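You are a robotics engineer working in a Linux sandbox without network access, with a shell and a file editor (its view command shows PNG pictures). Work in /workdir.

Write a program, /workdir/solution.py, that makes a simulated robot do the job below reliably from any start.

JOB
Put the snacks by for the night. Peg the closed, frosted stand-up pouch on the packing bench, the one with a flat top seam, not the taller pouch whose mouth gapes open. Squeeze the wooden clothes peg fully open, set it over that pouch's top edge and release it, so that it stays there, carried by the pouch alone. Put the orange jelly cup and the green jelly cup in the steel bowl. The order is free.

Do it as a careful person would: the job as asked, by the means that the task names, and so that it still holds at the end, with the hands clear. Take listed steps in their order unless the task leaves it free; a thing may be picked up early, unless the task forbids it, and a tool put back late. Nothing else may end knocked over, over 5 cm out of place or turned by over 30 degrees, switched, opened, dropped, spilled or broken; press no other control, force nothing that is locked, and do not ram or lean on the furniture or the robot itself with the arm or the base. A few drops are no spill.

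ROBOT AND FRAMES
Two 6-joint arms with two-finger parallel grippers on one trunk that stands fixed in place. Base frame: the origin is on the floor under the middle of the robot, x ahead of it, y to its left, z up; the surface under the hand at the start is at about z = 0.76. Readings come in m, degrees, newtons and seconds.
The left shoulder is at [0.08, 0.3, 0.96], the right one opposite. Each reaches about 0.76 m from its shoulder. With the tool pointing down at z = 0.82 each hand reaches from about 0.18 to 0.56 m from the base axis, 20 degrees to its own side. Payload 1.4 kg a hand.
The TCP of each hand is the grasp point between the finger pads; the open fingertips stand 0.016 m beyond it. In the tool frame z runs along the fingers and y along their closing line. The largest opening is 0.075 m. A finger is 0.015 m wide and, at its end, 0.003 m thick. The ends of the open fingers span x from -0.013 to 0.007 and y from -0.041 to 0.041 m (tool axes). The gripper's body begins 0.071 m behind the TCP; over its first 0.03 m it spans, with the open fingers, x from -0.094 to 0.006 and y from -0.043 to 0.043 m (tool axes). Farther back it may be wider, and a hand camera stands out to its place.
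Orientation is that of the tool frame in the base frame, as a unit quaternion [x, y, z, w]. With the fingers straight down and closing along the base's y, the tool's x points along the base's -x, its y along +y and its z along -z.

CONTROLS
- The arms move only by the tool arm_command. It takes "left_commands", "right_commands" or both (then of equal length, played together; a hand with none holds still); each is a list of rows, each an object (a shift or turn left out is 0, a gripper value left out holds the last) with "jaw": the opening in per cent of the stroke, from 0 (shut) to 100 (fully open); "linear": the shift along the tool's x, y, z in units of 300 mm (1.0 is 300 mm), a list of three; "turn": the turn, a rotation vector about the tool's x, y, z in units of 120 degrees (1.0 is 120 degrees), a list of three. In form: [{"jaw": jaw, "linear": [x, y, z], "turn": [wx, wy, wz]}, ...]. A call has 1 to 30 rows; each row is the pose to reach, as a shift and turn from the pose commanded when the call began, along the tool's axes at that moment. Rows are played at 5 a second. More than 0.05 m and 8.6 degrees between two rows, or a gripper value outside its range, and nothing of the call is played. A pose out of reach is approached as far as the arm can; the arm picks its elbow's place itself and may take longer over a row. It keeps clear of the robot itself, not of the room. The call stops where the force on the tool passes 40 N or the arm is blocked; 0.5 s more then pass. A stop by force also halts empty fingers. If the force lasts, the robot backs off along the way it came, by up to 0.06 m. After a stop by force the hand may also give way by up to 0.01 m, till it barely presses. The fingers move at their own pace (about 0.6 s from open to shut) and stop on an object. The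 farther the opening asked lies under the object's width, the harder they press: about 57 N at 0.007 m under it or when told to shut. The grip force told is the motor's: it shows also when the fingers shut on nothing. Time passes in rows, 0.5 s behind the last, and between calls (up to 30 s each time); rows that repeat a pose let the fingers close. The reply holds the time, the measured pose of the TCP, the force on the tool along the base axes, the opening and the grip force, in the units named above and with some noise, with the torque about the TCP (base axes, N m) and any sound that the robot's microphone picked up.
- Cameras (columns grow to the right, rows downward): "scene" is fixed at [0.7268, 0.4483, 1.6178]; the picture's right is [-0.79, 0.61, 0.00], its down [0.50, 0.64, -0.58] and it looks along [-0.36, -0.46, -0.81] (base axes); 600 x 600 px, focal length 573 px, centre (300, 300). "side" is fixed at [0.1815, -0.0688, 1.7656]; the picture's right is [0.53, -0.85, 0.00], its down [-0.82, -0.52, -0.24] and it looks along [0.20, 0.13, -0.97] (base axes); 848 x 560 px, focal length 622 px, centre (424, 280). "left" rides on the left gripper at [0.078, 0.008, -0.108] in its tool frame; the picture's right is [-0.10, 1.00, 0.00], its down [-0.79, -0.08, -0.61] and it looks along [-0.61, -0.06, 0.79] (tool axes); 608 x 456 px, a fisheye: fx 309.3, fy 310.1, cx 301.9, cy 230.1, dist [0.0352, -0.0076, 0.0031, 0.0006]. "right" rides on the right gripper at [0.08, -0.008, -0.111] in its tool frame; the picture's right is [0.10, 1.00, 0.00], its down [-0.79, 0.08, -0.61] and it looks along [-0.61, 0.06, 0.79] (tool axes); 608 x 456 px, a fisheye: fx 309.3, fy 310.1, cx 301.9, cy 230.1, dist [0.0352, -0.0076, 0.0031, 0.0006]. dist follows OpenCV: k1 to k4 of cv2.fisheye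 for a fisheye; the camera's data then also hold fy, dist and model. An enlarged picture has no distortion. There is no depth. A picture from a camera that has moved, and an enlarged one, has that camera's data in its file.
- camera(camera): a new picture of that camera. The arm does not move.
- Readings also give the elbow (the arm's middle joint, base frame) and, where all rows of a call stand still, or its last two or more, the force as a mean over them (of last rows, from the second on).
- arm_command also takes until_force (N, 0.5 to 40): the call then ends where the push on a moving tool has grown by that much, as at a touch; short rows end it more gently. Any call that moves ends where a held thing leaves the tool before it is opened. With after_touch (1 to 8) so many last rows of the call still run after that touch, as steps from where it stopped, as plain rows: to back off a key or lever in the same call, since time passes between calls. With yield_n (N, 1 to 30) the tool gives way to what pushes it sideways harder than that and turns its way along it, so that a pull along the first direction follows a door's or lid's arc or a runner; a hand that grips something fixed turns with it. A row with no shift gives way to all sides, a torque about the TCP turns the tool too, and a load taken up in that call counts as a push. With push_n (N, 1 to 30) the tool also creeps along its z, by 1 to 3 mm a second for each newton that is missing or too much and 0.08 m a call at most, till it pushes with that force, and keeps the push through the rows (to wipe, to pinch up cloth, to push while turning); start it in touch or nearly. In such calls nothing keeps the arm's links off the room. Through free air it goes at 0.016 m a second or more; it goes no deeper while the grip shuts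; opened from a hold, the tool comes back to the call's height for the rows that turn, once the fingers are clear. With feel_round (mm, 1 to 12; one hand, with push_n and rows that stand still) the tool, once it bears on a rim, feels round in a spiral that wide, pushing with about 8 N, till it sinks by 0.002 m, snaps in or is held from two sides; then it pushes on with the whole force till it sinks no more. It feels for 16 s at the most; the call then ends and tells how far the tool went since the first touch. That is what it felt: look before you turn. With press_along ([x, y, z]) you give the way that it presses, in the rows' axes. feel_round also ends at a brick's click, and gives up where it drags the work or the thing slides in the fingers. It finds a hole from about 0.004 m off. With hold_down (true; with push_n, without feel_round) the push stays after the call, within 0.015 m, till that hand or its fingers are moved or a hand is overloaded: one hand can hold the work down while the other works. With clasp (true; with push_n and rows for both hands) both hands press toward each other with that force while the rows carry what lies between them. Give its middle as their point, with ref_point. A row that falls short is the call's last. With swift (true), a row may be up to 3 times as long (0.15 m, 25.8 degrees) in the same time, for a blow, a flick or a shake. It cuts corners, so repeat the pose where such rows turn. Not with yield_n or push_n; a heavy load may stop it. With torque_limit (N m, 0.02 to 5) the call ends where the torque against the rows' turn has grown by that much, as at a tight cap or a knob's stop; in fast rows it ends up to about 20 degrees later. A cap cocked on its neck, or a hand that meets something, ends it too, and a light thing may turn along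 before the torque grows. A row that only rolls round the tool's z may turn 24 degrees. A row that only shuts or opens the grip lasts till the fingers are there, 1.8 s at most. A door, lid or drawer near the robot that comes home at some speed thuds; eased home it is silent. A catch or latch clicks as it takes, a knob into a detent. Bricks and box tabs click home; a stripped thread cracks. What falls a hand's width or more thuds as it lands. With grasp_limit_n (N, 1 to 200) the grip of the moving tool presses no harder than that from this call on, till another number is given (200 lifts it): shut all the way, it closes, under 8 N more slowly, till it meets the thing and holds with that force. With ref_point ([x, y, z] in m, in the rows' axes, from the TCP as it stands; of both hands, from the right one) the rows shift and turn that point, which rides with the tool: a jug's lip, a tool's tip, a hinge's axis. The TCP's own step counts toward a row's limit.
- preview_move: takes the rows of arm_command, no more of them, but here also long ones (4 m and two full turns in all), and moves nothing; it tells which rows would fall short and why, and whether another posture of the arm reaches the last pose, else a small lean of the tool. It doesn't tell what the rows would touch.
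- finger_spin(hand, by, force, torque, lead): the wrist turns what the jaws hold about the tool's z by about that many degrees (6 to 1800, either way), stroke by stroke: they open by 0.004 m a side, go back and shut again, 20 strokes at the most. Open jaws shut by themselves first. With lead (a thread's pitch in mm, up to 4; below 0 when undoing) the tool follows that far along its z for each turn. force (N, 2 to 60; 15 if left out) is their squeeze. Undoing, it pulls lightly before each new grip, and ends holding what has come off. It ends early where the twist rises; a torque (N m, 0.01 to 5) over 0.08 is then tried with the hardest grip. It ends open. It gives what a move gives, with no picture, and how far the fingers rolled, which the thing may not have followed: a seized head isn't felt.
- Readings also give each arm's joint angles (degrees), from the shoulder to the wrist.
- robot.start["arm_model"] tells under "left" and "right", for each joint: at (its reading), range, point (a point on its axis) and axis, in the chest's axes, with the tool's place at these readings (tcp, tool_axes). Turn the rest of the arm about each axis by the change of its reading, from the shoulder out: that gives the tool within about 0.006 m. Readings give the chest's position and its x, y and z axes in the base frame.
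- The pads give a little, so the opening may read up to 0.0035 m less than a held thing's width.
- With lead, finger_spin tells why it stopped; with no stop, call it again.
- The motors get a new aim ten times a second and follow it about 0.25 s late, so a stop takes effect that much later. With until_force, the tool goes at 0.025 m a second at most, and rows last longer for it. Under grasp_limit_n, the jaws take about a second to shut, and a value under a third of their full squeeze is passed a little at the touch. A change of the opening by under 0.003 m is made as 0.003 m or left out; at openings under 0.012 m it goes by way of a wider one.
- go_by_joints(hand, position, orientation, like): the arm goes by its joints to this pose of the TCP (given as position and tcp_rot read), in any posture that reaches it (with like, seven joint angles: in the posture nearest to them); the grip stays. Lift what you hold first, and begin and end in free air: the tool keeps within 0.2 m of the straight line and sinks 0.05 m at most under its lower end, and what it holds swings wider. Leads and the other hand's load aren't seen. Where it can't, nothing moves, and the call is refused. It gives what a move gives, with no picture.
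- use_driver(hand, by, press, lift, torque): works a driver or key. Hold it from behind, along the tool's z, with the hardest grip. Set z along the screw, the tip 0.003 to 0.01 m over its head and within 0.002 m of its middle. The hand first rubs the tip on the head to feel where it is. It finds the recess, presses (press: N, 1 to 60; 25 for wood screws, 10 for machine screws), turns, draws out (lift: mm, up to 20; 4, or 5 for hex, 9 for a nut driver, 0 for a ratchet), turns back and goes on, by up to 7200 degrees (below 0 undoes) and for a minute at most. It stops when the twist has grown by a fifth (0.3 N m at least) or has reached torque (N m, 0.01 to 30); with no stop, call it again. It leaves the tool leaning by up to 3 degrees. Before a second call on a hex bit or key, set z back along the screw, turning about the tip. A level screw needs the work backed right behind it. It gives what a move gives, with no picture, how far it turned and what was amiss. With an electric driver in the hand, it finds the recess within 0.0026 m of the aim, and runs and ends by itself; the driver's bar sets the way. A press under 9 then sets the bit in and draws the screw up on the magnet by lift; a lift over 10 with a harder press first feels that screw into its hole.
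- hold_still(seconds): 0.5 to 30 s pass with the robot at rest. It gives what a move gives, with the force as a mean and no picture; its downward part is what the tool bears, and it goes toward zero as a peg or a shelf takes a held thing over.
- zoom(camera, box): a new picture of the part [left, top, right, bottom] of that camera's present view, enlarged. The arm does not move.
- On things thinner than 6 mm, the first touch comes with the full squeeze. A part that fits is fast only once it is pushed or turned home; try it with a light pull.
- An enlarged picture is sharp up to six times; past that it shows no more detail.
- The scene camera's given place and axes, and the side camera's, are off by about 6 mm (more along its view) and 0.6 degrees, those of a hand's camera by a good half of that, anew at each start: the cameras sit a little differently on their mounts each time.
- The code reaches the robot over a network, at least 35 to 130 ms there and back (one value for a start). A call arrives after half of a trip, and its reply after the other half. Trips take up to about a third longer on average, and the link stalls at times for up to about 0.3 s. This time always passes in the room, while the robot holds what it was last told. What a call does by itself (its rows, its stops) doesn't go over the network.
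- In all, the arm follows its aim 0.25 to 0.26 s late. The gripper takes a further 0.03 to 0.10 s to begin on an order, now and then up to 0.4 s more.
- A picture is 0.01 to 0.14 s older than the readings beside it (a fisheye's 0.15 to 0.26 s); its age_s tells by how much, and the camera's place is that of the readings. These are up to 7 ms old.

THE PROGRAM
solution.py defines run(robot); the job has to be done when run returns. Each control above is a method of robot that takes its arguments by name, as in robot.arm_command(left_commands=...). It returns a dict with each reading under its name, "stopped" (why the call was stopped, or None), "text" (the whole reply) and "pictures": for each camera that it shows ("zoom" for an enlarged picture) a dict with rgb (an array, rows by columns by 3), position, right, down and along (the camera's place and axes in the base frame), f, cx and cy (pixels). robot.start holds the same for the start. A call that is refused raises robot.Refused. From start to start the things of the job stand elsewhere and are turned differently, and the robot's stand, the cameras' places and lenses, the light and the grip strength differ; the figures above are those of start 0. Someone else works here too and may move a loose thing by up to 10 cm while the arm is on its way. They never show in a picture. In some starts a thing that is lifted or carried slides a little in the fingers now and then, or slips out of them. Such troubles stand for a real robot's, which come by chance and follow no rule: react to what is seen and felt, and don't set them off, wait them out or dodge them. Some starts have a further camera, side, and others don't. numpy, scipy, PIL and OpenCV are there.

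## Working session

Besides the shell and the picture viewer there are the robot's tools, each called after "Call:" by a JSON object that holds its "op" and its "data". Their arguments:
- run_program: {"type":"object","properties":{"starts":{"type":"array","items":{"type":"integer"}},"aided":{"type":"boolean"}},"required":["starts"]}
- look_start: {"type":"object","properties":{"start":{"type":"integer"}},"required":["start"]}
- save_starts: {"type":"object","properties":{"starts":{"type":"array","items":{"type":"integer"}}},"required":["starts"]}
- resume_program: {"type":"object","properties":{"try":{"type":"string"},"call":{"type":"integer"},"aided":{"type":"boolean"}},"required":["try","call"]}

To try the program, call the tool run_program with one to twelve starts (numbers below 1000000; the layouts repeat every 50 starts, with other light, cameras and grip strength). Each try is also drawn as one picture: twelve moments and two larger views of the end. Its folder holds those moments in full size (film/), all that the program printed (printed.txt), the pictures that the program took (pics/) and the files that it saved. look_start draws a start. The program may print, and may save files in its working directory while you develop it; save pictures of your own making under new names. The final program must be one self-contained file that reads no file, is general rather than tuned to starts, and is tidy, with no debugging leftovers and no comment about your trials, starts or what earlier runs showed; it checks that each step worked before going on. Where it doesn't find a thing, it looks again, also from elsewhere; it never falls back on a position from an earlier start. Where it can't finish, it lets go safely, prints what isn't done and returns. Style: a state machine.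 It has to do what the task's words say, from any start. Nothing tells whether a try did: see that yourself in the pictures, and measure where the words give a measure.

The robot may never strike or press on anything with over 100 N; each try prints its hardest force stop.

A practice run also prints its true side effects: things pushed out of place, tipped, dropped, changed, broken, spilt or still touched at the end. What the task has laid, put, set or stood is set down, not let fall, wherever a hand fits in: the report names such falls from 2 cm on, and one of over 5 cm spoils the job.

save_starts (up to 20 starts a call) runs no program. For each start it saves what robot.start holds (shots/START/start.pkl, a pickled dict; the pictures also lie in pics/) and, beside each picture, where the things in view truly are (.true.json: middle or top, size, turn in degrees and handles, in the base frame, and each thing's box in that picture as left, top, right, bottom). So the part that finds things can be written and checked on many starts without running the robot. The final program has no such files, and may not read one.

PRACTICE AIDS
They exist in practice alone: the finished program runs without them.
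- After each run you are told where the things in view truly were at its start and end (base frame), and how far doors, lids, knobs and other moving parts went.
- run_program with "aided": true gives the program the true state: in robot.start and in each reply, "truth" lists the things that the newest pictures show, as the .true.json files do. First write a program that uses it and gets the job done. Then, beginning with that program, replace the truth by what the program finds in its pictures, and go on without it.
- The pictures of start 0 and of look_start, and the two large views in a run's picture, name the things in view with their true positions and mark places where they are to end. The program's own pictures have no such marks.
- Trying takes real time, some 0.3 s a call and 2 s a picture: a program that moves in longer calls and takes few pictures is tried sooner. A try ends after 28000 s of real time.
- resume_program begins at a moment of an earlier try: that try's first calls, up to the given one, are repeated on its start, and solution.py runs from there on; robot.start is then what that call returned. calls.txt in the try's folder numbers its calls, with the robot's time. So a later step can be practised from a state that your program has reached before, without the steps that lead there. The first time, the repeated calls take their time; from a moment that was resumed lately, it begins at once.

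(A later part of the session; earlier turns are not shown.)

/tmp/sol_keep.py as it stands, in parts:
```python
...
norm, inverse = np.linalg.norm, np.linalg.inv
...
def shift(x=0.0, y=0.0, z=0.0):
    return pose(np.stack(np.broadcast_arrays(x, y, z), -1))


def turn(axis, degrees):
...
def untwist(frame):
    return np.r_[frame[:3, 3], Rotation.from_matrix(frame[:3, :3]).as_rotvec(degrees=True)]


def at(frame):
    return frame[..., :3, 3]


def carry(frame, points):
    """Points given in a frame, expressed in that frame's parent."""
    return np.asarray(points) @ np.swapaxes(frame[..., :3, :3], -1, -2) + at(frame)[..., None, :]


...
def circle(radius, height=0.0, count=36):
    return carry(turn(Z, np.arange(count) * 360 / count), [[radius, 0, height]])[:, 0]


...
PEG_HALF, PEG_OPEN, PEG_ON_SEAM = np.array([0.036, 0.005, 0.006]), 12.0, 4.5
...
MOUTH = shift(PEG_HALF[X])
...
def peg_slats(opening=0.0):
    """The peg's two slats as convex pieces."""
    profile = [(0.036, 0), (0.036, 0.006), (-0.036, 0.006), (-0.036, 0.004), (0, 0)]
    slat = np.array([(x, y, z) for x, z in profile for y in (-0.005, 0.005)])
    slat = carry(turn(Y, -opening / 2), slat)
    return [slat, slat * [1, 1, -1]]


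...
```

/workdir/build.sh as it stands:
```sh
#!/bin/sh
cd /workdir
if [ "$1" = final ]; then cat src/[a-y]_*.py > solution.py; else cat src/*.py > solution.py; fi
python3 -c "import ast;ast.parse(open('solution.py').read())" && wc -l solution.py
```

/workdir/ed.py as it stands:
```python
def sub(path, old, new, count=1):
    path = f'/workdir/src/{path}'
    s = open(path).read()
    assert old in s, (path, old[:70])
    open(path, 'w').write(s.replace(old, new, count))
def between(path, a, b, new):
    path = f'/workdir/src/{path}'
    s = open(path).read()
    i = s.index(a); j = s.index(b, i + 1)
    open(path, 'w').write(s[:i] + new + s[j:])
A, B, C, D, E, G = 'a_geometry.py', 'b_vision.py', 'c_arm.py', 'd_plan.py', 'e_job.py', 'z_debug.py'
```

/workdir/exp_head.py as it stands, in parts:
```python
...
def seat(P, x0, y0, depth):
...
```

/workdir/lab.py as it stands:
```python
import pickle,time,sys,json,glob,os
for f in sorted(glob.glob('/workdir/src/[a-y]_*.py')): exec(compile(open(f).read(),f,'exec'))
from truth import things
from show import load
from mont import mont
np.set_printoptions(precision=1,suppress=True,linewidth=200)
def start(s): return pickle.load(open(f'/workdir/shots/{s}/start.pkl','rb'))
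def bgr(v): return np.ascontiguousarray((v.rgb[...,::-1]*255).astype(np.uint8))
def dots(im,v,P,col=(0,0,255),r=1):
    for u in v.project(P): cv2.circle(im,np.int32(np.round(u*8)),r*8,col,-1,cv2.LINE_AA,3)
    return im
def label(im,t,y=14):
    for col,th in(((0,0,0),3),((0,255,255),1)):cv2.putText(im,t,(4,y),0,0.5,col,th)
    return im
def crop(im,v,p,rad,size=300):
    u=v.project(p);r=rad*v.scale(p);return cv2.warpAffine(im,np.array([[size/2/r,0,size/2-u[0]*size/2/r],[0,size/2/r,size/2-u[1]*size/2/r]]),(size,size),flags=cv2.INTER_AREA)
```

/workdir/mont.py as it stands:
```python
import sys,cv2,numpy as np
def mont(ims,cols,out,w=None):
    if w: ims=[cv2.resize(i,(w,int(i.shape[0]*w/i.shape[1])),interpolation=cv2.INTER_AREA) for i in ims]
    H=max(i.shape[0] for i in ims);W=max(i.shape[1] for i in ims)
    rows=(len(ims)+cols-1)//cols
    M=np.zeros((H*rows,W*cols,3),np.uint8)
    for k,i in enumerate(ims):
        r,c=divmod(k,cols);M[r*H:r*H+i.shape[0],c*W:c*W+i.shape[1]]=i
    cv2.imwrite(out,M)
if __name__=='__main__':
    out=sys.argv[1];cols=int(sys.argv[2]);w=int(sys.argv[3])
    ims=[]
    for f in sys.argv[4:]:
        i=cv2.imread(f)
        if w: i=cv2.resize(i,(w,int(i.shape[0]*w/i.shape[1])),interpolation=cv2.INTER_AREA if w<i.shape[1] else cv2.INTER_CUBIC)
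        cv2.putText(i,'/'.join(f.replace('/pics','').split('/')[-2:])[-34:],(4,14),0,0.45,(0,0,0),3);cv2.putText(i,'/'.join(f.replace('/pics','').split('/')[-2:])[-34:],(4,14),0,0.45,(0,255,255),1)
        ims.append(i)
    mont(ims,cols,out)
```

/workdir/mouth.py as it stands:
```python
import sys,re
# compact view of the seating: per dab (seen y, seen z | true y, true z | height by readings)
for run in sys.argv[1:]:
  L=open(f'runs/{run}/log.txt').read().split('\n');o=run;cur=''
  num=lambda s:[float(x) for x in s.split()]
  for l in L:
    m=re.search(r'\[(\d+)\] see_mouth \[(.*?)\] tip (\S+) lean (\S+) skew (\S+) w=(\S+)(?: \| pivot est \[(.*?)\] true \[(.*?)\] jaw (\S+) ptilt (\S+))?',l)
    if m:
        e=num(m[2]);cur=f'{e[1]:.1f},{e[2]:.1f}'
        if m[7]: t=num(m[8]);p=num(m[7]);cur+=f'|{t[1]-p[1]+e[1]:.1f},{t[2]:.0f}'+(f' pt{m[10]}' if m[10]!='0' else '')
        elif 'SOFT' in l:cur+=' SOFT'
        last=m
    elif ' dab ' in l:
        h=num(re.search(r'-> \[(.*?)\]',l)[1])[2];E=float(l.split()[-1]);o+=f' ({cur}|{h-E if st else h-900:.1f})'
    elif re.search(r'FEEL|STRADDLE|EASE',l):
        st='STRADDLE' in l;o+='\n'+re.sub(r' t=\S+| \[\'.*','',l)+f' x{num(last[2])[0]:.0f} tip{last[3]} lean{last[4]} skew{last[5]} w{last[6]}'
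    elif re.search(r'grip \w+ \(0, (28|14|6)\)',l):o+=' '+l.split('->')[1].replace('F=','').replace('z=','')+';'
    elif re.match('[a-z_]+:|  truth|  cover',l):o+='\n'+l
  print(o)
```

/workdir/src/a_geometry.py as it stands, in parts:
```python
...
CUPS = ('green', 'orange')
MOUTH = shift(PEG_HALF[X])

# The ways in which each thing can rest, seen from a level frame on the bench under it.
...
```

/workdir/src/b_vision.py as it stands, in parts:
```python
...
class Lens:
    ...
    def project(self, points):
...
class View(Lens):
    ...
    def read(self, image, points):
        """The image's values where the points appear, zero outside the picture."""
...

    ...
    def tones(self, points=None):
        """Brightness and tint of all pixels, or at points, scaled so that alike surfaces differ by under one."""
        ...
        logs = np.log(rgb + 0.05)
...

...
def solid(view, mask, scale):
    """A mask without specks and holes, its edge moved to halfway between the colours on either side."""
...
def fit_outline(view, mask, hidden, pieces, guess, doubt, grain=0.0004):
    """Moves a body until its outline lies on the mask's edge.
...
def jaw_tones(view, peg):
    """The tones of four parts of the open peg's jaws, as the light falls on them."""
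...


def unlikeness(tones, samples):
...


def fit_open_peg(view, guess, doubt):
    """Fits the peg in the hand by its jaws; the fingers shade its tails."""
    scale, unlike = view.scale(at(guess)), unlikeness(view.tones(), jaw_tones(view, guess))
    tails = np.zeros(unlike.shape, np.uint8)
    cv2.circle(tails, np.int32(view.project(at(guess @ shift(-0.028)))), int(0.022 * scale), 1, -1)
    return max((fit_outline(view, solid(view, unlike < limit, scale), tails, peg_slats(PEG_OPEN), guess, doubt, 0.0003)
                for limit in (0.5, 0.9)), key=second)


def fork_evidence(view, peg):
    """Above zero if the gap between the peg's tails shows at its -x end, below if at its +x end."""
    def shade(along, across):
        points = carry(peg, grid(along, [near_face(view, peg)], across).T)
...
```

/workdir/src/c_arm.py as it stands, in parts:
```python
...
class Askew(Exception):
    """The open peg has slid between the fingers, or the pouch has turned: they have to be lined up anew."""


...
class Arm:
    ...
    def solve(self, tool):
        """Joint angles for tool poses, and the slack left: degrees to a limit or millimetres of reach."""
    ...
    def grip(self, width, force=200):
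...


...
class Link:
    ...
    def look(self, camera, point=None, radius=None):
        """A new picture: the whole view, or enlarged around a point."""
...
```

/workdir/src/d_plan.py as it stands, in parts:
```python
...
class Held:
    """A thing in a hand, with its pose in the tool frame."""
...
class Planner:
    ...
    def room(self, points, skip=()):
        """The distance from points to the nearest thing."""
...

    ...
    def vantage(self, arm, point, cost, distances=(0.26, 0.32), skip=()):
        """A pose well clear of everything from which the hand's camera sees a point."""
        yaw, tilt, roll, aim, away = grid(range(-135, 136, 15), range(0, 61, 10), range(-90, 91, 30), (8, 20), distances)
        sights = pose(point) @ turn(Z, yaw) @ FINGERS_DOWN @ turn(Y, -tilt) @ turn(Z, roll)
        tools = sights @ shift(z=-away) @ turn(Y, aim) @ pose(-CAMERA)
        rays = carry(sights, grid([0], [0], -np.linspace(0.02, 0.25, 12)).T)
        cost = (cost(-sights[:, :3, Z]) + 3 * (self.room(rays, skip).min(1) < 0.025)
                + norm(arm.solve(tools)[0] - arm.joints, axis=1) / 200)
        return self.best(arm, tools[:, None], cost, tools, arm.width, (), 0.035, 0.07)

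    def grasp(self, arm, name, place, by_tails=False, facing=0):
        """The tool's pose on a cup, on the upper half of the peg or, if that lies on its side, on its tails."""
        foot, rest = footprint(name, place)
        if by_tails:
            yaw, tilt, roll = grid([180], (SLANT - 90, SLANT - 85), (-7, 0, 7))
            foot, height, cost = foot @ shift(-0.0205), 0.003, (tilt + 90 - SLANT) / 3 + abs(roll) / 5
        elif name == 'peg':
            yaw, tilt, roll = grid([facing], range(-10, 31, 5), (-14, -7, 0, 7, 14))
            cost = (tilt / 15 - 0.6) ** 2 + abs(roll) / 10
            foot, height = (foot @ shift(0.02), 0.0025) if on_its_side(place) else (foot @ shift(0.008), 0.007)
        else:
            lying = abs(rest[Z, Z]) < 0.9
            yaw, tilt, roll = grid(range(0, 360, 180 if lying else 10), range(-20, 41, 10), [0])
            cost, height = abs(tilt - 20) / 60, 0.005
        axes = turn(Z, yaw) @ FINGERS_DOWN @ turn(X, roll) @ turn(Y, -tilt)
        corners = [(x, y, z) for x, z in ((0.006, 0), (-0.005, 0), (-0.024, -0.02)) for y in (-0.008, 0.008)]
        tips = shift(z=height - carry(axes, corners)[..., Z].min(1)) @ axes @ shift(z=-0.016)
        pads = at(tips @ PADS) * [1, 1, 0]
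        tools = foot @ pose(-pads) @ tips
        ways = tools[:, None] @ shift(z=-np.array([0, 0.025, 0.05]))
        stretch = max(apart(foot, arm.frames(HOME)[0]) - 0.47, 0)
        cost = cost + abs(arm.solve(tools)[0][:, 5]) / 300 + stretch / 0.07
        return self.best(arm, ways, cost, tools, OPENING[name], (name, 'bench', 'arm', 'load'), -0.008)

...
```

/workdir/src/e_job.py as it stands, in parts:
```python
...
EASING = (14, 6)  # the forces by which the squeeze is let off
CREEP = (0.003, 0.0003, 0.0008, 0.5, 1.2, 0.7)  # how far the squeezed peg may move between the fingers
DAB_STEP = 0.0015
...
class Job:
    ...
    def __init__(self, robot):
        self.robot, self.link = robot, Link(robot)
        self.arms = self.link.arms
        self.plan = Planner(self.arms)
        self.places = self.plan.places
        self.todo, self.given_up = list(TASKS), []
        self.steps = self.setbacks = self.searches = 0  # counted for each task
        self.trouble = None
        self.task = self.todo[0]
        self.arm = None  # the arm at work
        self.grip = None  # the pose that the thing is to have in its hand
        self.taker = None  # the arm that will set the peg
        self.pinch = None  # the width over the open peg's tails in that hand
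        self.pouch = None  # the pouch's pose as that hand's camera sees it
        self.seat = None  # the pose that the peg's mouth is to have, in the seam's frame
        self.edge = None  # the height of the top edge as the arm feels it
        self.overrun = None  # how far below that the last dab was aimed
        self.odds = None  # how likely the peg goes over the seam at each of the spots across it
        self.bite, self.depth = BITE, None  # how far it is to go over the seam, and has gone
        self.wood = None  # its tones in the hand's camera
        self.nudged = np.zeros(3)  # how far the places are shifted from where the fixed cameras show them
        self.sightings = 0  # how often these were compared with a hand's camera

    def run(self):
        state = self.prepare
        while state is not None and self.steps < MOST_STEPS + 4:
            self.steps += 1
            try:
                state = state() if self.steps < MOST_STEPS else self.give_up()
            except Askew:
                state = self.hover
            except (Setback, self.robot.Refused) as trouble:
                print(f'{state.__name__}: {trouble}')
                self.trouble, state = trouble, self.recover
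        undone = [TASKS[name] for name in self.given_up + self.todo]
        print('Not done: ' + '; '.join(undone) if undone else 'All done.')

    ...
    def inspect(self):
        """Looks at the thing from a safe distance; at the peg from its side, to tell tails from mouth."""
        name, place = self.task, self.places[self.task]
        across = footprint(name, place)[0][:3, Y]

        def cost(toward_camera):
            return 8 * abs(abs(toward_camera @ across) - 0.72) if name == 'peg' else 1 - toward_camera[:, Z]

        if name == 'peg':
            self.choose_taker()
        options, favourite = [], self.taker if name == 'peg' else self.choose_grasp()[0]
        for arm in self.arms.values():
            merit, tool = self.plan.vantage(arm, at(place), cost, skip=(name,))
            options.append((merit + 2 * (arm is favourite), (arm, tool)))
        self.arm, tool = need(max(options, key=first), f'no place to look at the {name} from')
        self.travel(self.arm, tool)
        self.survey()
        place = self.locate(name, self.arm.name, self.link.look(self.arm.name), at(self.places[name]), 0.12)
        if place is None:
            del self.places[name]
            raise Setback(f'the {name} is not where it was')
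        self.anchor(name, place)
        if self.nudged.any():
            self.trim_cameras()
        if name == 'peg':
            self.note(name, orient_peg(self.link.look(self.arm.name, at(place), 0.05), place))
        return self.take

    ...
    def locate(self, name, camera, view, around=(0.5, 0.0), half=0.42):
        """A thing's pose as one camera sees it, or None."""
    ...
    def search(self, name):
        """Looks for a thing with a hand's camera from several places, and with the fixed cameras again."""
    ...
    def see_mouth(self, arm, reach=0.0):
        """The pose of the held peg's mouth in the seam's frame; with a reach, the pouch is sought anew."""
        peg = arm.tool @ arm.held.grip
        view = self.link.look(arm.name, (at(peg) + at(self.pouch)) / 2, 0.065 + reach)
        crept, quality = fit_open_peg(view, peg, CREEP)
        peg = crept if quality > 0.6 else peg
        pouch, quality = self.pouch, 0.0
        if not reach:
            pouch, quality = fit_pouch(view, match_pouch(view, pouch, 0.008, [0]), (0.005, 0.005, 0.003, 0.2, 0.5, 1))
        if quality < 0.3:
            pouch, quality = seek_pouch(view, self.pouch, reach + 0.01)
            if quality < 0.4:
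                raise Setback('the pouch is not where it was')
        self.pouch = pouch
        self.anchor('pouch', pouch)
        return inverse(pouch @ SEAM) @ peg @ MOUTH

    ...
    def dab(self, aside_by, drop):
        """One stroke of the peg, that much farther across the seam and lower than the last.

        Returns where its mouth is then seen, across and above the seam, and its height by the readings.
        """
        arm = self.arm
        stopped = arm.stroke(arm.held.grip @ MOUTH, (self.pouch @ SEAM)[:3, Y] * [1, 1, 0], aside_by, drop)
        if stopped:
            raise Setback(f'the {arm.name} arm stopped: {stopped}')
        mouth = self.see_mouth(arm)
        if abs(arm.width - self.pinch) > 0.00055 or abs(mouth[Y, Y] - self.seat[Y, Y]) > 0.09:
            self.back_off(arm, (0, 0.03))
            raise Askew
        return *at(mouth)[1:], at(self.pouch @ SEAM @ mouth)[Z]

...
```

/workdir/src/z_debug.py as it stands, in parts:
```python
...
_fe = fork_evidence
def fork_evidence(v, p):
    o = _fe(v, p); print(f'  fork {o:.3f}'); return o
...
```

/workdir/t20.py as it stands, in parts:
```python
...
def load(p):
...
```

View /workdir/v/m.png

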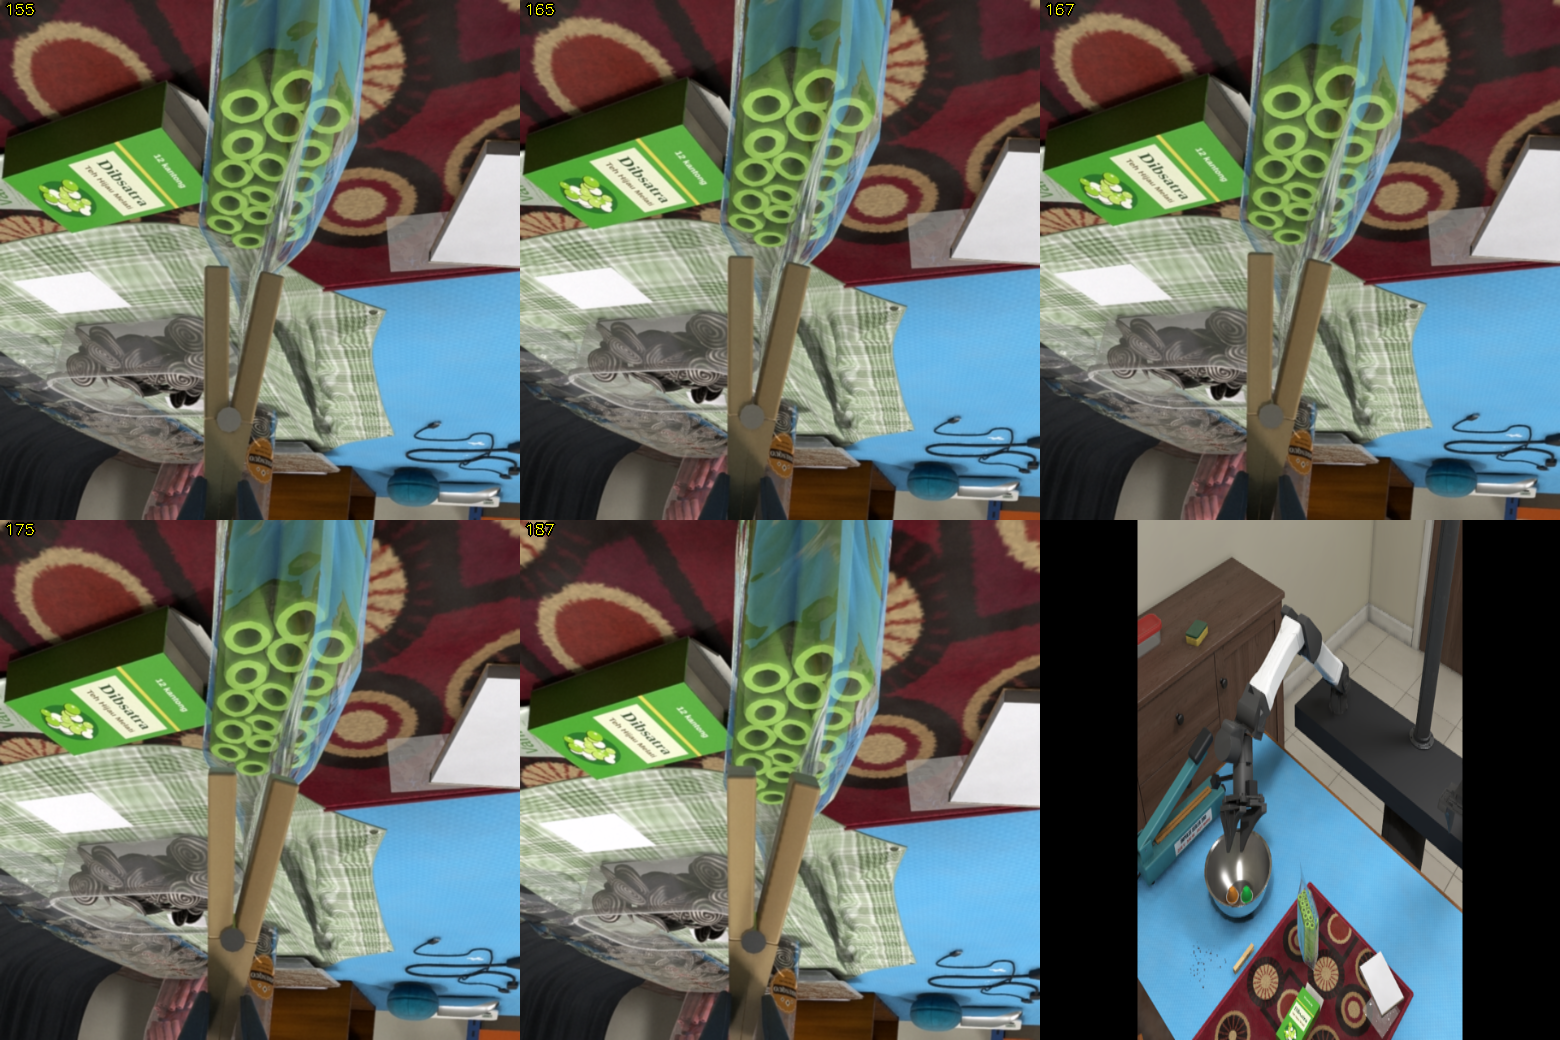

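```bash
cd /workdir; cat > t55.py <<'E'
from t20 import *
import re
def episodes(run):
    """yields lists of (state, pkl, width, true pivot, old height) with the grip at their start"""
    L=open(f'runs/{run}/log.txt').read().split('\n'); grip=None; st=''; last=None; lastpeg=None; out=[]
    for i,l in enumerate(L):
        if l.startswith('['): st=l.split()[2]
        m=re.search(r'#(\d+) (left|right) peg q',l)
        if m and st in('HOVER','EASE') and os.path.exists(f'runs/{run}/fit{int(m[1]):03d}.pkl'):
            d,v=load(f'runs/{run}/fit{int(m[1]):03d}.pkl'); grip=inverse(d['tool'])@d['out'][0]; out.append(('load',d,v,grip))
        m=re.search(r'#(\d+) (left|right) pouch q',l)
        if m: last=int(m[1])
        m=re.search(r'see_mouth.* w=([\d.]+).*true \[(.*)\]',l)
        if m: w=float(m[1]); tr=np.array(m[2].split(),float)
        m=re.search(r'dab \[(.*)\] -> \[(.*)\]',l)
        if m:
            d,v=load(f'runs/{run}/fit{last:03d}.pkl'); out.append((st,d,v,w,tr,np.array(m[1].split(),float),np.array(m[2].split(),float)))
    return out
def fit2(view,guess,doubt):
    scale, unlike = view.scale(at(guess)), unlikeness(view.tones(), jaw_tones(view, guess))
    tails = np.zeros(unlike.shape, np.uint8)
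    cv2.circle(tails, np.int32(view.project(at(guess @ shift(-0.028)))), int(0.022 * scale), 1, -1)
    P=[p+[.02,0,0] for p in peg_slats(PEG_OPEN)]
    o,q=max((fit_outline(view, solid(view, unlike < limit, scale), tails, P, guess@shift(-.02), doubt, 0.0003) for limit in (0.5, 0.9)), key=second)
    return o@shift(.02),q
if __name__=='__main__':
  for run in sys.argv[1:]:
    print(run)
    for e in episodes(run):
        if e[0]=='load': grip=g2=e[3]; continue
        st,d,v,w,tr,cmd,old=e
        o,q=fit2(v,d['tool']@g2,(0.0005,0.0003,0.0008,0.5,1.2,3)); 
        n=inverse(d['tool'])@o; dl=untwist(inverse(grip@shift(-.02))@n@shift(-.02))
        g2=grip@shift(-.02)@turn(Z,dl[5])@shift(.02)
        print(f"{st[:4]} drop {cmd[1]:4.1f} y {old[0]:4.1f} seen {old[1]:5.1f} true {tr[0]:4.1f} {tr[2]:4.0f} w {w} | pure {at(d['tool']@grip@MOUTH)[Z]*1000-900:.1f} old {old[2]-900:.1f} new {at(o@MOUTH)[Z]*1000-900:.1f} q {q:.2f} slide {dl[0]*1000:.1f} swing {dl[5]:.1f}")
E
python3 t55.py 096_start22 096_start23
```

```text
096_start22
FEEL drop  7.9 y  6.1 seen   4.7 true 45.3    5 w 0.0077 | pure 19.4 old 19.3 new 19.4 q 1.00 slide -0.1 swing -0.1
FEEL drop  1.5 y  6.1 seen   6.1 true 45.3    7 w 0.0077 | pure 20.7 old 20.5 new 20.5 q 0.98 slide 0.1 swing 0.3
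FEEL drop  1.5 y  5.9 seen   4.1 true 45.3    4 w 0.0077 | pure 18.2 old 17.8 new 17.7 q 1.00 slide 0.5 swing -0.2
FEEL drop  1.5 y  6.1 seen   1.7 true 44.5    2 w 0.0077 | pure 16.0 old 15.6 new 15.5 q 0.99 slide 0.5 swing -0.6
FEEL drop  1.5 y  5.7 seen   0.5 true 44.6    0 w 0.0077 | pure 14.3 old 14.1 new 14.0 q 1.00 slide 0.3 swing -0.1
FEEL drop  1.5 y  5.3 seen   1.5 true 43.6    0 w 0.0077 | pure 14.2 old 14.2 new 14.1 q 0.99 slide 0.0 swing -0.0
FEEL drop  1.5 y  5.1 seen  -0.8 true 44.9    0 w 0.0077 | pure 14.2 old 13.5 new 14.4 q 0.98 slide 0.0 swing 2.3
FEEL drop  1.5 y  6.1 seen  -0.4 true 44.0    0 w 0.0077 | pure 13.8 old 12.7 new 14.4 q 0.98 slide 0.1 swing 5.2
FEEL drop  1.5 y  5.7 seen  -0.8 true 44.5    0 w 0.0077 | pure 13.6 old 12.6 new 15.0 q 0.97 slide -0.2 swing 7.7
FEEL drop  1.5 y  5.5 seen   0.6 true 45.5   -1 w 0.0077 | pure 13.2 old 14.0 new 14.8 q 0.93 slide 0.2 swing 10.1
FEEL drop  1.5 y  4.8 seen  -0.2 true 46.8   -1 w 0.0077 | pure 12.6 old 14.0 new 15.1 q 0.90 slide -0.0 swing 12.1
FEEL drop  0.0 y  5.9 seen   0.4 true 46.4   -2 w 0.0077 | pure 12.2 old 13.8 new 15.0 q 0.88 slide 0.2 swing 13.7
FEEL drop  0.0 y  4.2 seen   1.0 true 48.2   -2 w 0.0077 | pure 11.9 old 14.0 new 15.3 q 0.86 slide -0.0 swing 15.2
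FEEL drop  0.0 y  5.0 seen   1.1 true 48.6   -4 w 0.0077 | pure 10.3 old 14.8 new 16.6 q 0.75 slide -0.9 swing 20.4
FEEL drop  0.0 y  5.9 seen   1.1 true 50.4   -4 w 0.0077 | pure 10.1 old 14.1 new 16.0 q 0.75 slide -0.7 swing 19.7
FEEL drop  0.0 y  6.3 seen  -0.2 true 50.4   -5 w 0.0077 | pure 8.5 old 12.1 new 14.4 q 0.73 slide -0.6 swing 19.8
FEEL drop  1.5 y  5.7 seen  -3.3 true 51.7   -8 w 0.0076 | pure 5.5 old 9.5 new 11.8 q 0.74 slide -0.6 swing 20.4
FEEL drop  1.5 y  6.2 seen  -3.0 true 51.7  -10 w 0.0076 | pure 5.3 old 7.2 new 10.4 q 0.74 slide 0.8 swing 20.7
FEEL drop  1.5 y  6.0 seen  -3.9 true 52.6  -10 w 0.0076 | pure 3.5 old 8.9 new 11.0 q 0.74 slide -1.0 swing 22.1
FEEL drop  1.5 y  5.9 seen  -6.4 true 52.6  -14 w 0.0076 | pure -0.5 old 4.7 new 8.1 q 0.74 slide -1.4 swing 23.5
096_start23
FEEL drop  7.8 y  5.1 seen   8.1 true -42.6    8 w 0.0082 | pure 26.0 old 26.3 new 26.2 q 0.89 slide -0.2 swing -0.0
FEEL drop  1.5 y  5.5 seen   5.4 true -43.3    5 w 0.0082 | pure 24.0 old 23.6 new 23.8 q 0.86 slide 0.2 swing 0.4
FEEL drop  1.5 y  4.8 seen   5.1 true -42.6    5 w 0.0082 | pure 23.1 old 23.4 new 23.4 q 0.89 slide -0.3 swing 0.2
FEEL drop  1.5 y  6.5 seen   3.4 true -42.1    3 w 0.0082 | pure 21.9 old 21.6 new 21.8 q 0.85 slide 0.1 swing 0.6
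FEEL drop  1.5 y  5.8 seen   3.3 true -42.7    1 w 0.0082 | pure 20.8 old 19.6 new 20.5 q 0.85 slide 0.4 swing 1.4
FEEL drop  1.5 y  5.4 seen   0.6 true -42.7    0 w 0.0082 | pure 19.1 old 18.9 new 19.1 q 0.89 slide 0.0 swing 0.5
FEEL drop  1.5 y  5.5 seen   0.8 true -41.9    0 w 0.0082 | pure 18.4 old 18.7 new 18.5 q 0.88 slide -0.2 swing -0.2
FEEL drop  1.5 y  5.2 seen   0.3 true -41.9    0 w 0.0082 | pure 18.5 old 18.4 new 18.3 q 0.91 slide 0.1 swing 0.1
FEEL drop  1.5 y  4.7 seen   0.1 true -41.9    0 w 0.0082 | pure 18.4 old 18.2 new 18.4 q 0.88 slide -0.0 swing 1.1
STRA drop -2.5 y  2.3 seen  -0.4 true -43.7   -1 w 0.0082 | pure 17.8 old 17.6 new 17.9 q 0.88 slide -0.0 swing 1.2
STRA drop  1.5 y  0.9 seen  -5.1 true -44.4   -5 w 0.0082 | pure 13.5 old 13.4 new 13.6 q 0.91 slide 0.0 swing 0.7
STRA drop -0.9 y  1.3 seen  -1.4 true -43.6   -2 w 0.0082 | pure 16.9 old 16.5 new 16.9 q 0.89 slide 0.0 swing 1.1
STRA drop  0.2 y  1.2 seen  -4.0 true -43.6   -5 w 0.0082 | pure 14.0 old 13.8 new 14.2 q 0.89 slide -0.1 swing 2.1
STRA drop -0.6 y  0.1 seen  -2.1 true -44.2   -3 w 0.0082 | pure 15.8 old 15.5 new 15.8 q 0.91 slide -0.0 swing 1.0
```

```bash
cd /workdir; cat > t56.py <<'E'
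from t55 import *
tot=[]
for run in sorted(os.path.basename(p) for p in glob.glob('runs/09[3-6]_*')):
    if run=='096_start22': continue
    eps=[]
    for e in episodes(run):
        if e[0]=='load': grip=g2=e[3]; eps.append([]); continue
        st,d,v,w,tr,cmd,old=e
        o,q=fit2(v,d['tool']@g2,(0.0005,0.0003,0.0008,0.5,1.2,3)); 
        n=inverse(d['tool'])@o; dl=untwist(inverse(grip@shift(-.02))@n@shift(-.02))
        g2=grip@shift(-.02)@turn(Z,dl[5])@shift(.02)
        eps[-1].append((at(d['tool']@grip@MOUTH)[Z]*1000-tr[2],old[2]-tr[2],at(o@MOUTH)[Z]*1000-tr[2],dl[5],dl[0]*1000,q,w))
    for E_ in eps:
        if len(E_)>4:
            A=np.array(E_); s=A[:,:3].std(0); tot.append(s)
            print(run,len(A),np.round(s,2).tolist(),'swing %.1f..%.1f slide %.1f..%.1f q %.2f w %.4f..%.4f'%(A[:,3].min(),A[:,3].max(),A[:,4].min(),A[:,4].max(),A[:,5].min(),A[0,6],A[-1,6]))
print(np.median(tot,0).tolist())
E
time python3 t56.py
```

```text
093_start14 11 [0.29, 0.29, 0.17] swing -0.3..1.8 slide -0.4..0.3 q 0.97 w 0.0079..0.0076
093_start14 7 [0.41, 0.42, 0.45] swing -1.1..-0.0 slide -0.3..0.0 q 0.97 w 0.0076..0.0076
093_start14 5 [0.96, 0.45, 0.31] swing -1.7..2.7 slide -0.2..1.5 q 0.98 w 0.0076..0.0076
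093_start14 7 [0.48, 0.35, 0.39] swing -0.4..1.0 slide -0.1..0.4 q 0.98 w 0.0076..0.0076
093_start18 13 [0.73, 0.35, 0.35] swing -0.6..2.9 slide -0.2..1.7 q 0.99 w 0.0073..0.0070
093_start64 9 [0.77, 0.28, 0.3] swing -0.3..3.5 slide -0.0..1.7 q 0.97 w 0.0077..0.0080
093_start64 5 [0.3, 0.37, 0.29] swing -0.4..1.2 slide 0.1..0.8 q 0.96 w 0.0080..0.0075
094_start114 20 [1.11, 0.77, 0.7] swing -1.5..16.0 slide -0.3..1.3 q 0.96 w 0.0074..0.0070
094_start114 15 [0.91, 0.28, 0.85] swing 3.1..27.5 slide -0.7..0.4 q 0.94 w 0.0036..0.0032
094_start114 12 [0.29, 0.66, 0.32] swing -0.6..5.4 slide -0.1..0.5 q 0.96 w 0.0079..0.0080
094_start114 6 [0.37, 0.34, 0.33] swing -0.3..0.9 slide 0.2..0.4 q 0.97 w 0.0080..0.0080
094_start65 12 [0.46, 0.36, 0.44] swing -1.0..3.9 slide 0.2..0.6 q 0.98 w 0.0075..0.0075
094_start66 16 [0.47, 0.34, 0.87] swing 0.9..10.9 slide -0.8..0.3 q 0.91 w 0.0078..0.0078
095_start111 10 [0.13, 0.24, 0.14] swing -0.3..1.8 slide -0.1..0.2 q 0.98 w 0.0083..0.0083
095_start112 10 [0.18, 0.31, 0.2] swing -1.0..0.7 slide 0.2..0.5 q 0.94 w 0.0077..0.0077
095_start112 6 [0.27, 0.22, 0.23] swing -0.8..0.5 slide -0.2..0.3 q 0.89 w 0.0077..0.0077
095_start116 12 [0.34, 0.25, 0.31] swing 0.0..2.0 slide -0.4..0.2 q 0.95 w 0.0079..0.0079
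095_start116 5 [0.28, 0.27, 0.24] swing -1.1..0.1 slide -0.3..-0.0 q 1.00 w 0.0079..0.0079
095_start69 9 [0.42, 0.44, 0.41] swing -0.5..1.3 slide -0.0..0.7 q 0.97 w 0.0074..0.0074
096_start20 13 [0.85, 0.34, 0.48] swing 0.3..7.1 slide -0.4..1.3 q 0.95 w 0.0079..0.0077
096_start21 11 [0.95, 0.45, 0.47] swing -0.3..7.3 slide -0.1..2.8 q 0.92 w 0.0084..0.0081
096_start23 14 [0.44, 0.18, 0.35] swing -0.2..2.1 slide -0.3..0.4 q 0.85 w 0.0082..0.0082
[0.43041146512611406, 0.3405552988776244, 0.33516988144945176]
real	1m46.056s
user	1m44.282s
sys	0m4.266s
```

```bash
cd /workdir; python3 t55.py 094_start114 094_start66 096_start20 096_start21 | grep -vE "w 0.003" | awk '{printf "%s ", ($1 ~ /^09/ ? "\n"$1"\n" : substr($1,1,1) $3 ":" $10 "/" $NF)}'; echo; for r in 093_start14 093_start18 093_start64 094_start114 094_start65 094_start66 095_start111 095_start112 095_start116 095_start69 096_start20 096_start21 096_start22 096_start23; do echo $r $(python3 mouth.py $r | grep -oE "FEEL_EDGE x[-0-9]+ tip[-0-9.]+ lean[-0-9.]+") $(grep -m1 FEEL_EDGE runs/$r/log.txt | awk '{print $NF}'); done
```

```text
094_start114
 F4.2:8/-1.5 F1.5:6/-0.9 F1.5:4/-0.2 F1.5:4/0.1 F1.5:3/-0.0 F1.5:1/0.1 F1.5:0/0.1 F1.5:0/0.4 F1.5:0/2.2 F1.5:0/3.1 F1.5:0/4.4 F1.5:0/7.7 F0.0:-2/13.1 S-4.0:-7/15.8 S-1.9:-3/15.3 S0.3:-3/16.0 S0.3:-6/15.3 S-0.3:-1/15.2 S0.7:-6/15.4 S-0.5:-5/15.2 S-0.4:-5/-0.2 S-0.7:-2/1.2 S0.7:-3/2.4 F7.6:4/-0.4 F1.5:2/0.3 F1.5:0/-0.6 F1.5:1/0.2 F1.5:0/0.4 F1.5:0/2.2 F1.5:0/2.3 F1.5:0/3.3 F1.5:0/4.6 S-2.8:0/5.4 S0.7:-7/5.3 S-3.8:-3/5.2 S-0.8:-1/0.1 S0.7:-3/0.4 S-0.0:-3/0.5 S0.5:-1/0.9 S0.7:-5/-0.3 S-0.4:-1/0.9 S0.7:-6/0.2 S-0.9:-4/0.4 
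094_start66
 F6.3:8/8.1 F1.5:4/0.9 F1.5:2/7.0 F1.5:3/3.0 F1.5:2/8.6 F1.5:0/5.0 F1.5:0/9.0 F1.5:0/9.4 F1.5:0/5.8 S-2.5:-4/10.2 S-0.9:-5/10.0 S-0.7:1/10.0 S0.7:-2/10.5 S0.5:-2/10.3 S0.5:-2/10.9 S0.4:-3/10.7 
096_start20
 F6.4:11/0.4 F1.5:9/0.3 F1.5:6/1.0 F1.5:3/0.8 F1.5:3/0.7 F1.5:1/0.5 F1.5:0/5.6 F1.5:0/6.0 F1.5:0/6.7 F1.5:0/7.1 S-2.5:-4/6.4 S-1.2:-4/7.1 S-0.4:-3/7.0 
096_start21
 F8.1:10/-0.3 F1.5:2/0.4 F1.5:3/3.2 F1.5:0/3.3 F1.5:0/4.0 F1.5:0/4.2 F1.5:0/6.1 S-2.5:2/5.7 S1.2:-5/7.3 S-2.3:0/6.8 S0.8:-3/5.8 
093_start14 FEEL_EDGE x44 tip0.0 lean-2.3 left
093_start18 FEEL_EDGE x-45 tip0.2 lean0.3 right
093_start64 FEEL_EDGE x44 tip0.2 lean-2.8 left
094_start114 FEEL_EDGE x46 tip-2.8 lean-3.8 FEEL_EDGE x44 tip-2.3 lean-5.0 FEEL_EDGE x45 tip-3.6 lean-0.4 left
094_start65 FEEL_EDGE x45 tip-2.5 lean-1.3 left
094_start66 FEEL_EDGE x-47 tip-0.3 lean1.3 left
095_start111 FEEL_EDGE x-43 tip-0.6 lean2.5 left
095_start112 FEEL_EDGE x-42 tip0.2 lean1.6 left
095_start116 FEEL_EDGE x-43 tip0.1 lean1.3 left
095_start69 FEEL_EDGE x46 tip-6.6 lean-2.0 left
096_start20 FEEL_EDGE x-49 tip-0.7 lean-2.6 left
096_start21 FEEL_EDGE x-45 tip-0.3 lean1.3 right
096_start22 FEEL_EDGE x44 tip0.1 lean2.8 right
096_start23 FEEL_EDGE x-44 tip0.0 lean2.9 right
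```

```bash
cd /workdir; cat > solution.py <<'E'
def run(robot):
    s=robot.start
    print({k:v for k,v in s.items() if k.startswith('right')}); print(s['text'][:300])
    o=robot.camera(camera='scene'); print([t for t in o['truth'] if 'peg' in t['name'] or 'green w' in t['name']])
    o=robot.camera(camera='right')
E
cat > p1.py <<'E'
from ed import *
between(B,'def fit_open_peg','def fork_evidence','''def fit_open_peg(view, guess, doubt):
    """Fits the peg in the hand by its jaws; the fingers shade its tails. The doubt counts about the pinched spot."""
    scale, unlike = view.scale(at(guess)), unlikeness(view.tones(), jaw_tones(view, guess))
    tails = np.zeros(unlike.shape, np.uint8)
    cv2.circle(tails, np.int32(view.project(at(guess @ shift(-0.028)))), int(0.022 * scale), 1, -1)
    slats = [carry(inverse(PINCH), slat) for slat in peg_slats(PEG_OPEN)]
    pinch, quality = max((fit_outline(view, solid(view, unlike < limit, scale), tails, slats, guess @ PINCH, doubt, 0.0003)
                          for limit in (0.5, 0.9)), key=second)
    return pinch @ inverse(PINCH), quality


''')
sub(A,"MOUTH = shift(PEG_HALF[X])\n","MOUTH, PINCH = shift(PEG_HALF[X]), shift(-0.0205)  # on the peg\n")
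sub(D,"foot @ shift(-0.0205), 0.003","foot @ PINCH, 0.003")
sub(E,"CREEP = (0.003, 0.0003, 0.0008, 0.5, 1.2, 0.7)","CREEP = (0.0007, 0.0003, 0.0008, 0.5, 1.2, 2.5)")
sub(E,'''        crept, quality = fit_open_peg(view, peg, CREEP)
        peg = crept if quality > 0.6 else peg
''','''        crept, quality = fit_open_peg(view, peg, CREEP)
        if quality > 0.6:
            slide, swing = untwist(inverse(peg @ PINCH) @ crept @ PINCH)[[0, 5]]
            arm.held, peg = Held('peg', arm.held.grip @ PINCH @ shift(slide) @ turn(Z, swing) @ inverse(PINCH)), crept
''')
sub(E,'''abs(mouth[Y, Y] - self.seat[Y, Y]) > 0.09:''','''(abs(mouth - self.seat)[[Y, X], [Y, X]] > (0.09, 0.22)).any():''')
sub(E,'''            except Askew:
                state = self.hover''','''            except Askew:
                state = self.approach''')
sub(C,'"""The open peg has slid between the fingers, or','"""The open peg has slid or swung between the fingers, or')
E
python3 p1.py
```

```text
(no output)
```

Call:
{"op": "resume_program", "data": {"try": "096_start22", "call": 190, "aided": true}}

```text
start 22: the program ran to its end; ended at 367 s after 2 calls; force stops 0; side effects: peg was dropped, not set down; picture: runs/097_start22/film.png
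truly, at the start (base frame, m): clothes peg jaw middle [0.4, -0.084, 0.769], turned to -0.0 degrees (shut 0.0, open 12.0); clothes peg middle [0.396, -0.082, 0.763], turned -23.0 degrees; green wafer roll pouch middle [0.604, 0.025, 0.84], turned -121.0 degrees; jelly cup middle [0.292, -0.01, 0.771], turned 32.0 degrees; steel mixing bowl middle [0.658, -0.204, 0.805], turned 42.0 degrees; jelly cup middle [0.244, -0.189, 0.771], turned -96.0 degrees; memo pad middle [0.529, 0.23, 0.764], turned -110.0 degrees; clear wrapper middle [0.571, 0.261, 0.76], its own corners [[0.538, 0.299, 0.76], [0.53, 0.23, 0.76], [0.605, 0.222, 0.76], [0.612, 0.291, 0.76]], 100% lying open; sealer timer dial middle [0.511, -0.465, 0.791], turned to 0.0 degrees (shut 0.0, open 240.0); sealer arm middle [0.663, -0.47, 0.902], turned to -0.0 degrees (shut 0.0, open 20.0); heat sealer middle [0.68, -0.47, 0.809], turned -90.0 degrees; tea carton flap middle [0.677, 0.112, 0.768], turned to 52.0 degrees (shut 0.0, open 88.0); tea carton middle [0.743, 0.117, 0.772], turned 94.0 degrees; spiral biscuit middle [0.802, 0.363, 0.791], turned 128.0 degrees; spiral biscuit middle [0.801, 0.36, 0.778], turned -111.0 degrees; spiral biscuit middle [0.807, 0.337, 0.777], turned 137.0 degrees
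truly, at the end (base frame, m): clothes peg jaw middle [0.756, -0.087, 0.763], turned to -0.0 degrees (shut 0.0, open 12.0); clothes peg middle [0.751, -0.087, 0.769], turned 0.0 degrees; green wafer roll pouch middle [0.604, 0.025, 0.84]; jelly cup middle [0.676, -0.222, 0.775], turned 9.0 degrees; steel mixing bowl middle [0.658, -0.204, 0.805], turned 42.0 degrees; jelly cup middle [0.646, -0.19, 0.775], turned -176.0 degrees; memo pad middle [0.529, 0.23, 0.764], turned -110.0 degrees; tea carton flap middle [0.677, 0.112, 0.768], turned to 52.0 degrees (shut 0.0, open 88.0); clear wrapper middle [0.571, 0.261, 0.76], its own corners [[0.538, 0.299, 0.76], [0.53, 0.23, 0.76], [0.605, 0.222, 0.76], [0.612, 0.291, 0.76]], 100% lying open; tea carton middle [0.743, 0.117, 0.772], turned 94.0 degrees; foil tea packet middle [0.745, 0.117, 0.77], turned 94.0 degrees; vanilla sachet middle [0.847, 0.114, 0.764], turned -108.0 degrees
truly, parts that move: clothes peg jaw turns from 0 (shut) to 12 (open) degrees: -0 at the start, -0 to 12 on the way, -0 at the end; sealer timer dial turns from 0 (shut) to 240 (open) degrees: 0 at the start, 0 to 0 on the way, 0 at the end; sealer arm turns from 0 (shut) to 20 (open) degrees: -0 at the start, -0 to -0 on the way, -0 at the end; tea carton flap turns from 0 (shut) to 88 (open) degrees: 52 at the start, 52 to 52 on the way, 52 at the end
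{'right_position': [0.5698, -0.0363, 1.0765], 'right_tcp_rot': [-0.433, 0.781, 0.229, 0.387], 'right_contact_force': [1.4, -1.0, -0.7], 'right_torque': [0.04, 0.0, -0.01], 'right_width': 0.0, 'right_grasp_force': 25.2, 'right_joint angles': [20.5, 47.2, 0.0, 27.5, 59.0, 59.5, -24.3], 'right_elbow': [0.26, -0.2249, 1.139], "right joints allow a turn about the tool's z of": [10.0, -90.0]}
time: 367.0
left_position: [0.3607, 0.3262, 1.0614]
left_tcp_rot: [-0.043, 0.988, 0.008, 0.149]
left_contact_force: [-0.1, 0.4, -0.5]
left_torque: [0.02, -0.03, 0.0]
left_width: 0.075
left_grasp_force: 0.1
left_joint angles: [-4.9, 3.0, 0.0, 82.2, 77.7, 90.3, 0.1]
left_elbow: [0.0941, 0.3031, 1.224]
[{'name': 'clothes peg jaw', 'centre': [0.756, -0.087, 0.763], 'moves': 'turns', 'axis': [0.0, 1.0, 0.0], 'pivot': [0.751, -0.087, 0.766], 'now': -0.0, 'shut_open': [0.0, 12.0]}, {'name': 'clothes peg', 'centre': [0.751, -0.087, 0.769], 'size': [0.072, 0.01, 0.006], 'yaw': 0.0, 'tilt': 180, 'foot_top_z': [0.766, 0.772]}, {'name': 'green wafer roll pouch', 'centre': [0.604, 0.025, 0.84], 'corners': [[0.637, 0.08, 0.874], [0.632, 0.084, 0.919], [0.57, -0.03, 0.885], [0.574, -0.033, 0.918]], 'top_z': 0.919}]
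```

```bash
cd /workdir; ls runs/096_start22/pics | grep "_right.png" | tail -4 | tr '\n' ' '; python3 mont.py v/m.png 2 608 $(ls runs/096_start22/pics/*_right.png | tail -1) $(ls runs/097_start22/pics/*_scene.png | tail -1)
```

```text
439_right.png 448_right.png 457_right.png 466_right.png 
```

View /workdir/v/m.png

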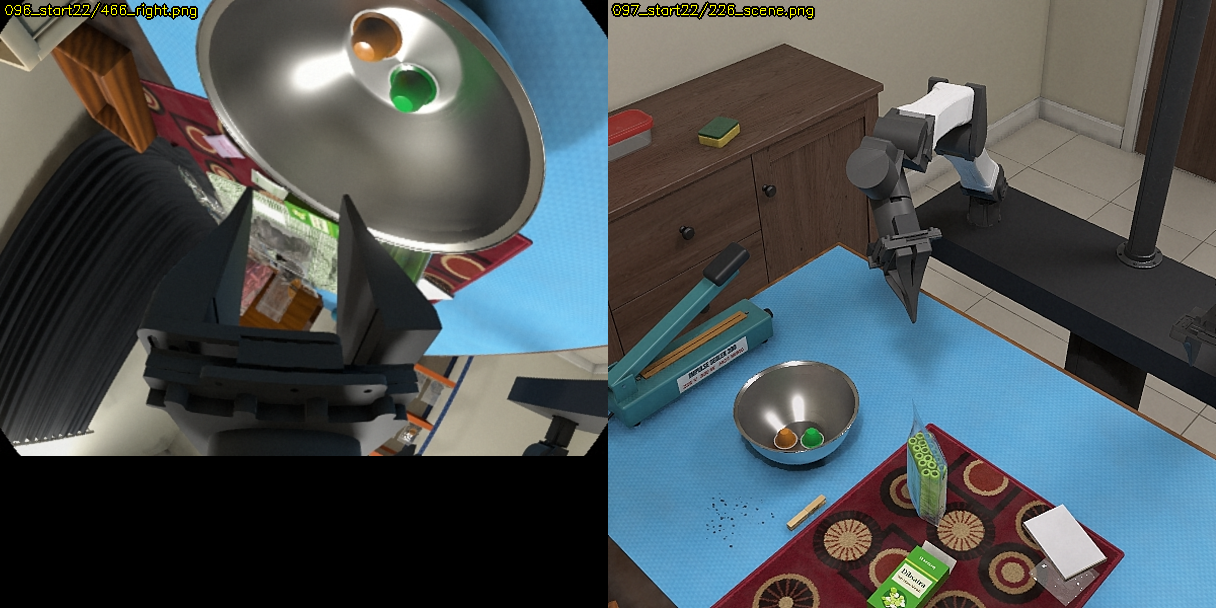

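```bash
cd /workdir; cat > p1.py <<'E'
from ed import *
sub(D,'''        cost = (cost(-sights[:, :3, Z]) + 3 * (self.room(rays, skip).min(1) < 0.025)
                + norm(arm.solve(tools)[0] - arm.joints, axis=1) / 200)
''','''        blocked = np.interp(self.room(rays, skip).min(1), (0.005, 0.02, 0.03), (9, 3, 0))
        cost = cost(-sights[:, :3, Z]) + blocked + norm(arm.solve(tools)[0] - arm.joints, axis=1) / 200
''')
sub(E,'''        def cost(toward_camera):
            return 8 * abs(abs(toward_camera @ across) - 0.72) if name == 'peg' else 1 - toward_camera[:, Z]
''','''        def cost(toward_camera):
            slant = 8 * abs(abs(toward_camera @ across) - 0.72) if name == 'peg' else 1 - toward_camera[:, Z]
            return slant + sum(2 * (toward_camera @ sight > 0.95) for sight in self.vain_sights)
''')
sub(E,'''        place = self.locate(name, self.arm.name, self.link.look(self.arm.name), at(self.places[name]), 0.12)
        if place is None:
            del self.places[name]
''','''        view = self.link.look(self.arm.name)
        place = self.locate(name, self.arm.name, view, at(self.places[name]), 0.12)
        if place is None:
            sight = at(view.frame) - at(self.places.pop(name))
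            self.vain_sights.append(sight / norm(sight))
''')
sub(E,'''        self.trouble = None
''','''        self.trouble = None
        self.vain_sights = []  # the directions from which a thing was not to be seen
''')
sub(E,'''        self.steps = self.setbacks = self.searches = 0
        return''','''        self.steps = self.setbacks = self.searches = 0
        self.vain_sights.clear()
        return''')
E
python3 p1.py; ./build.sh
```

```text
1796 solution.py
```

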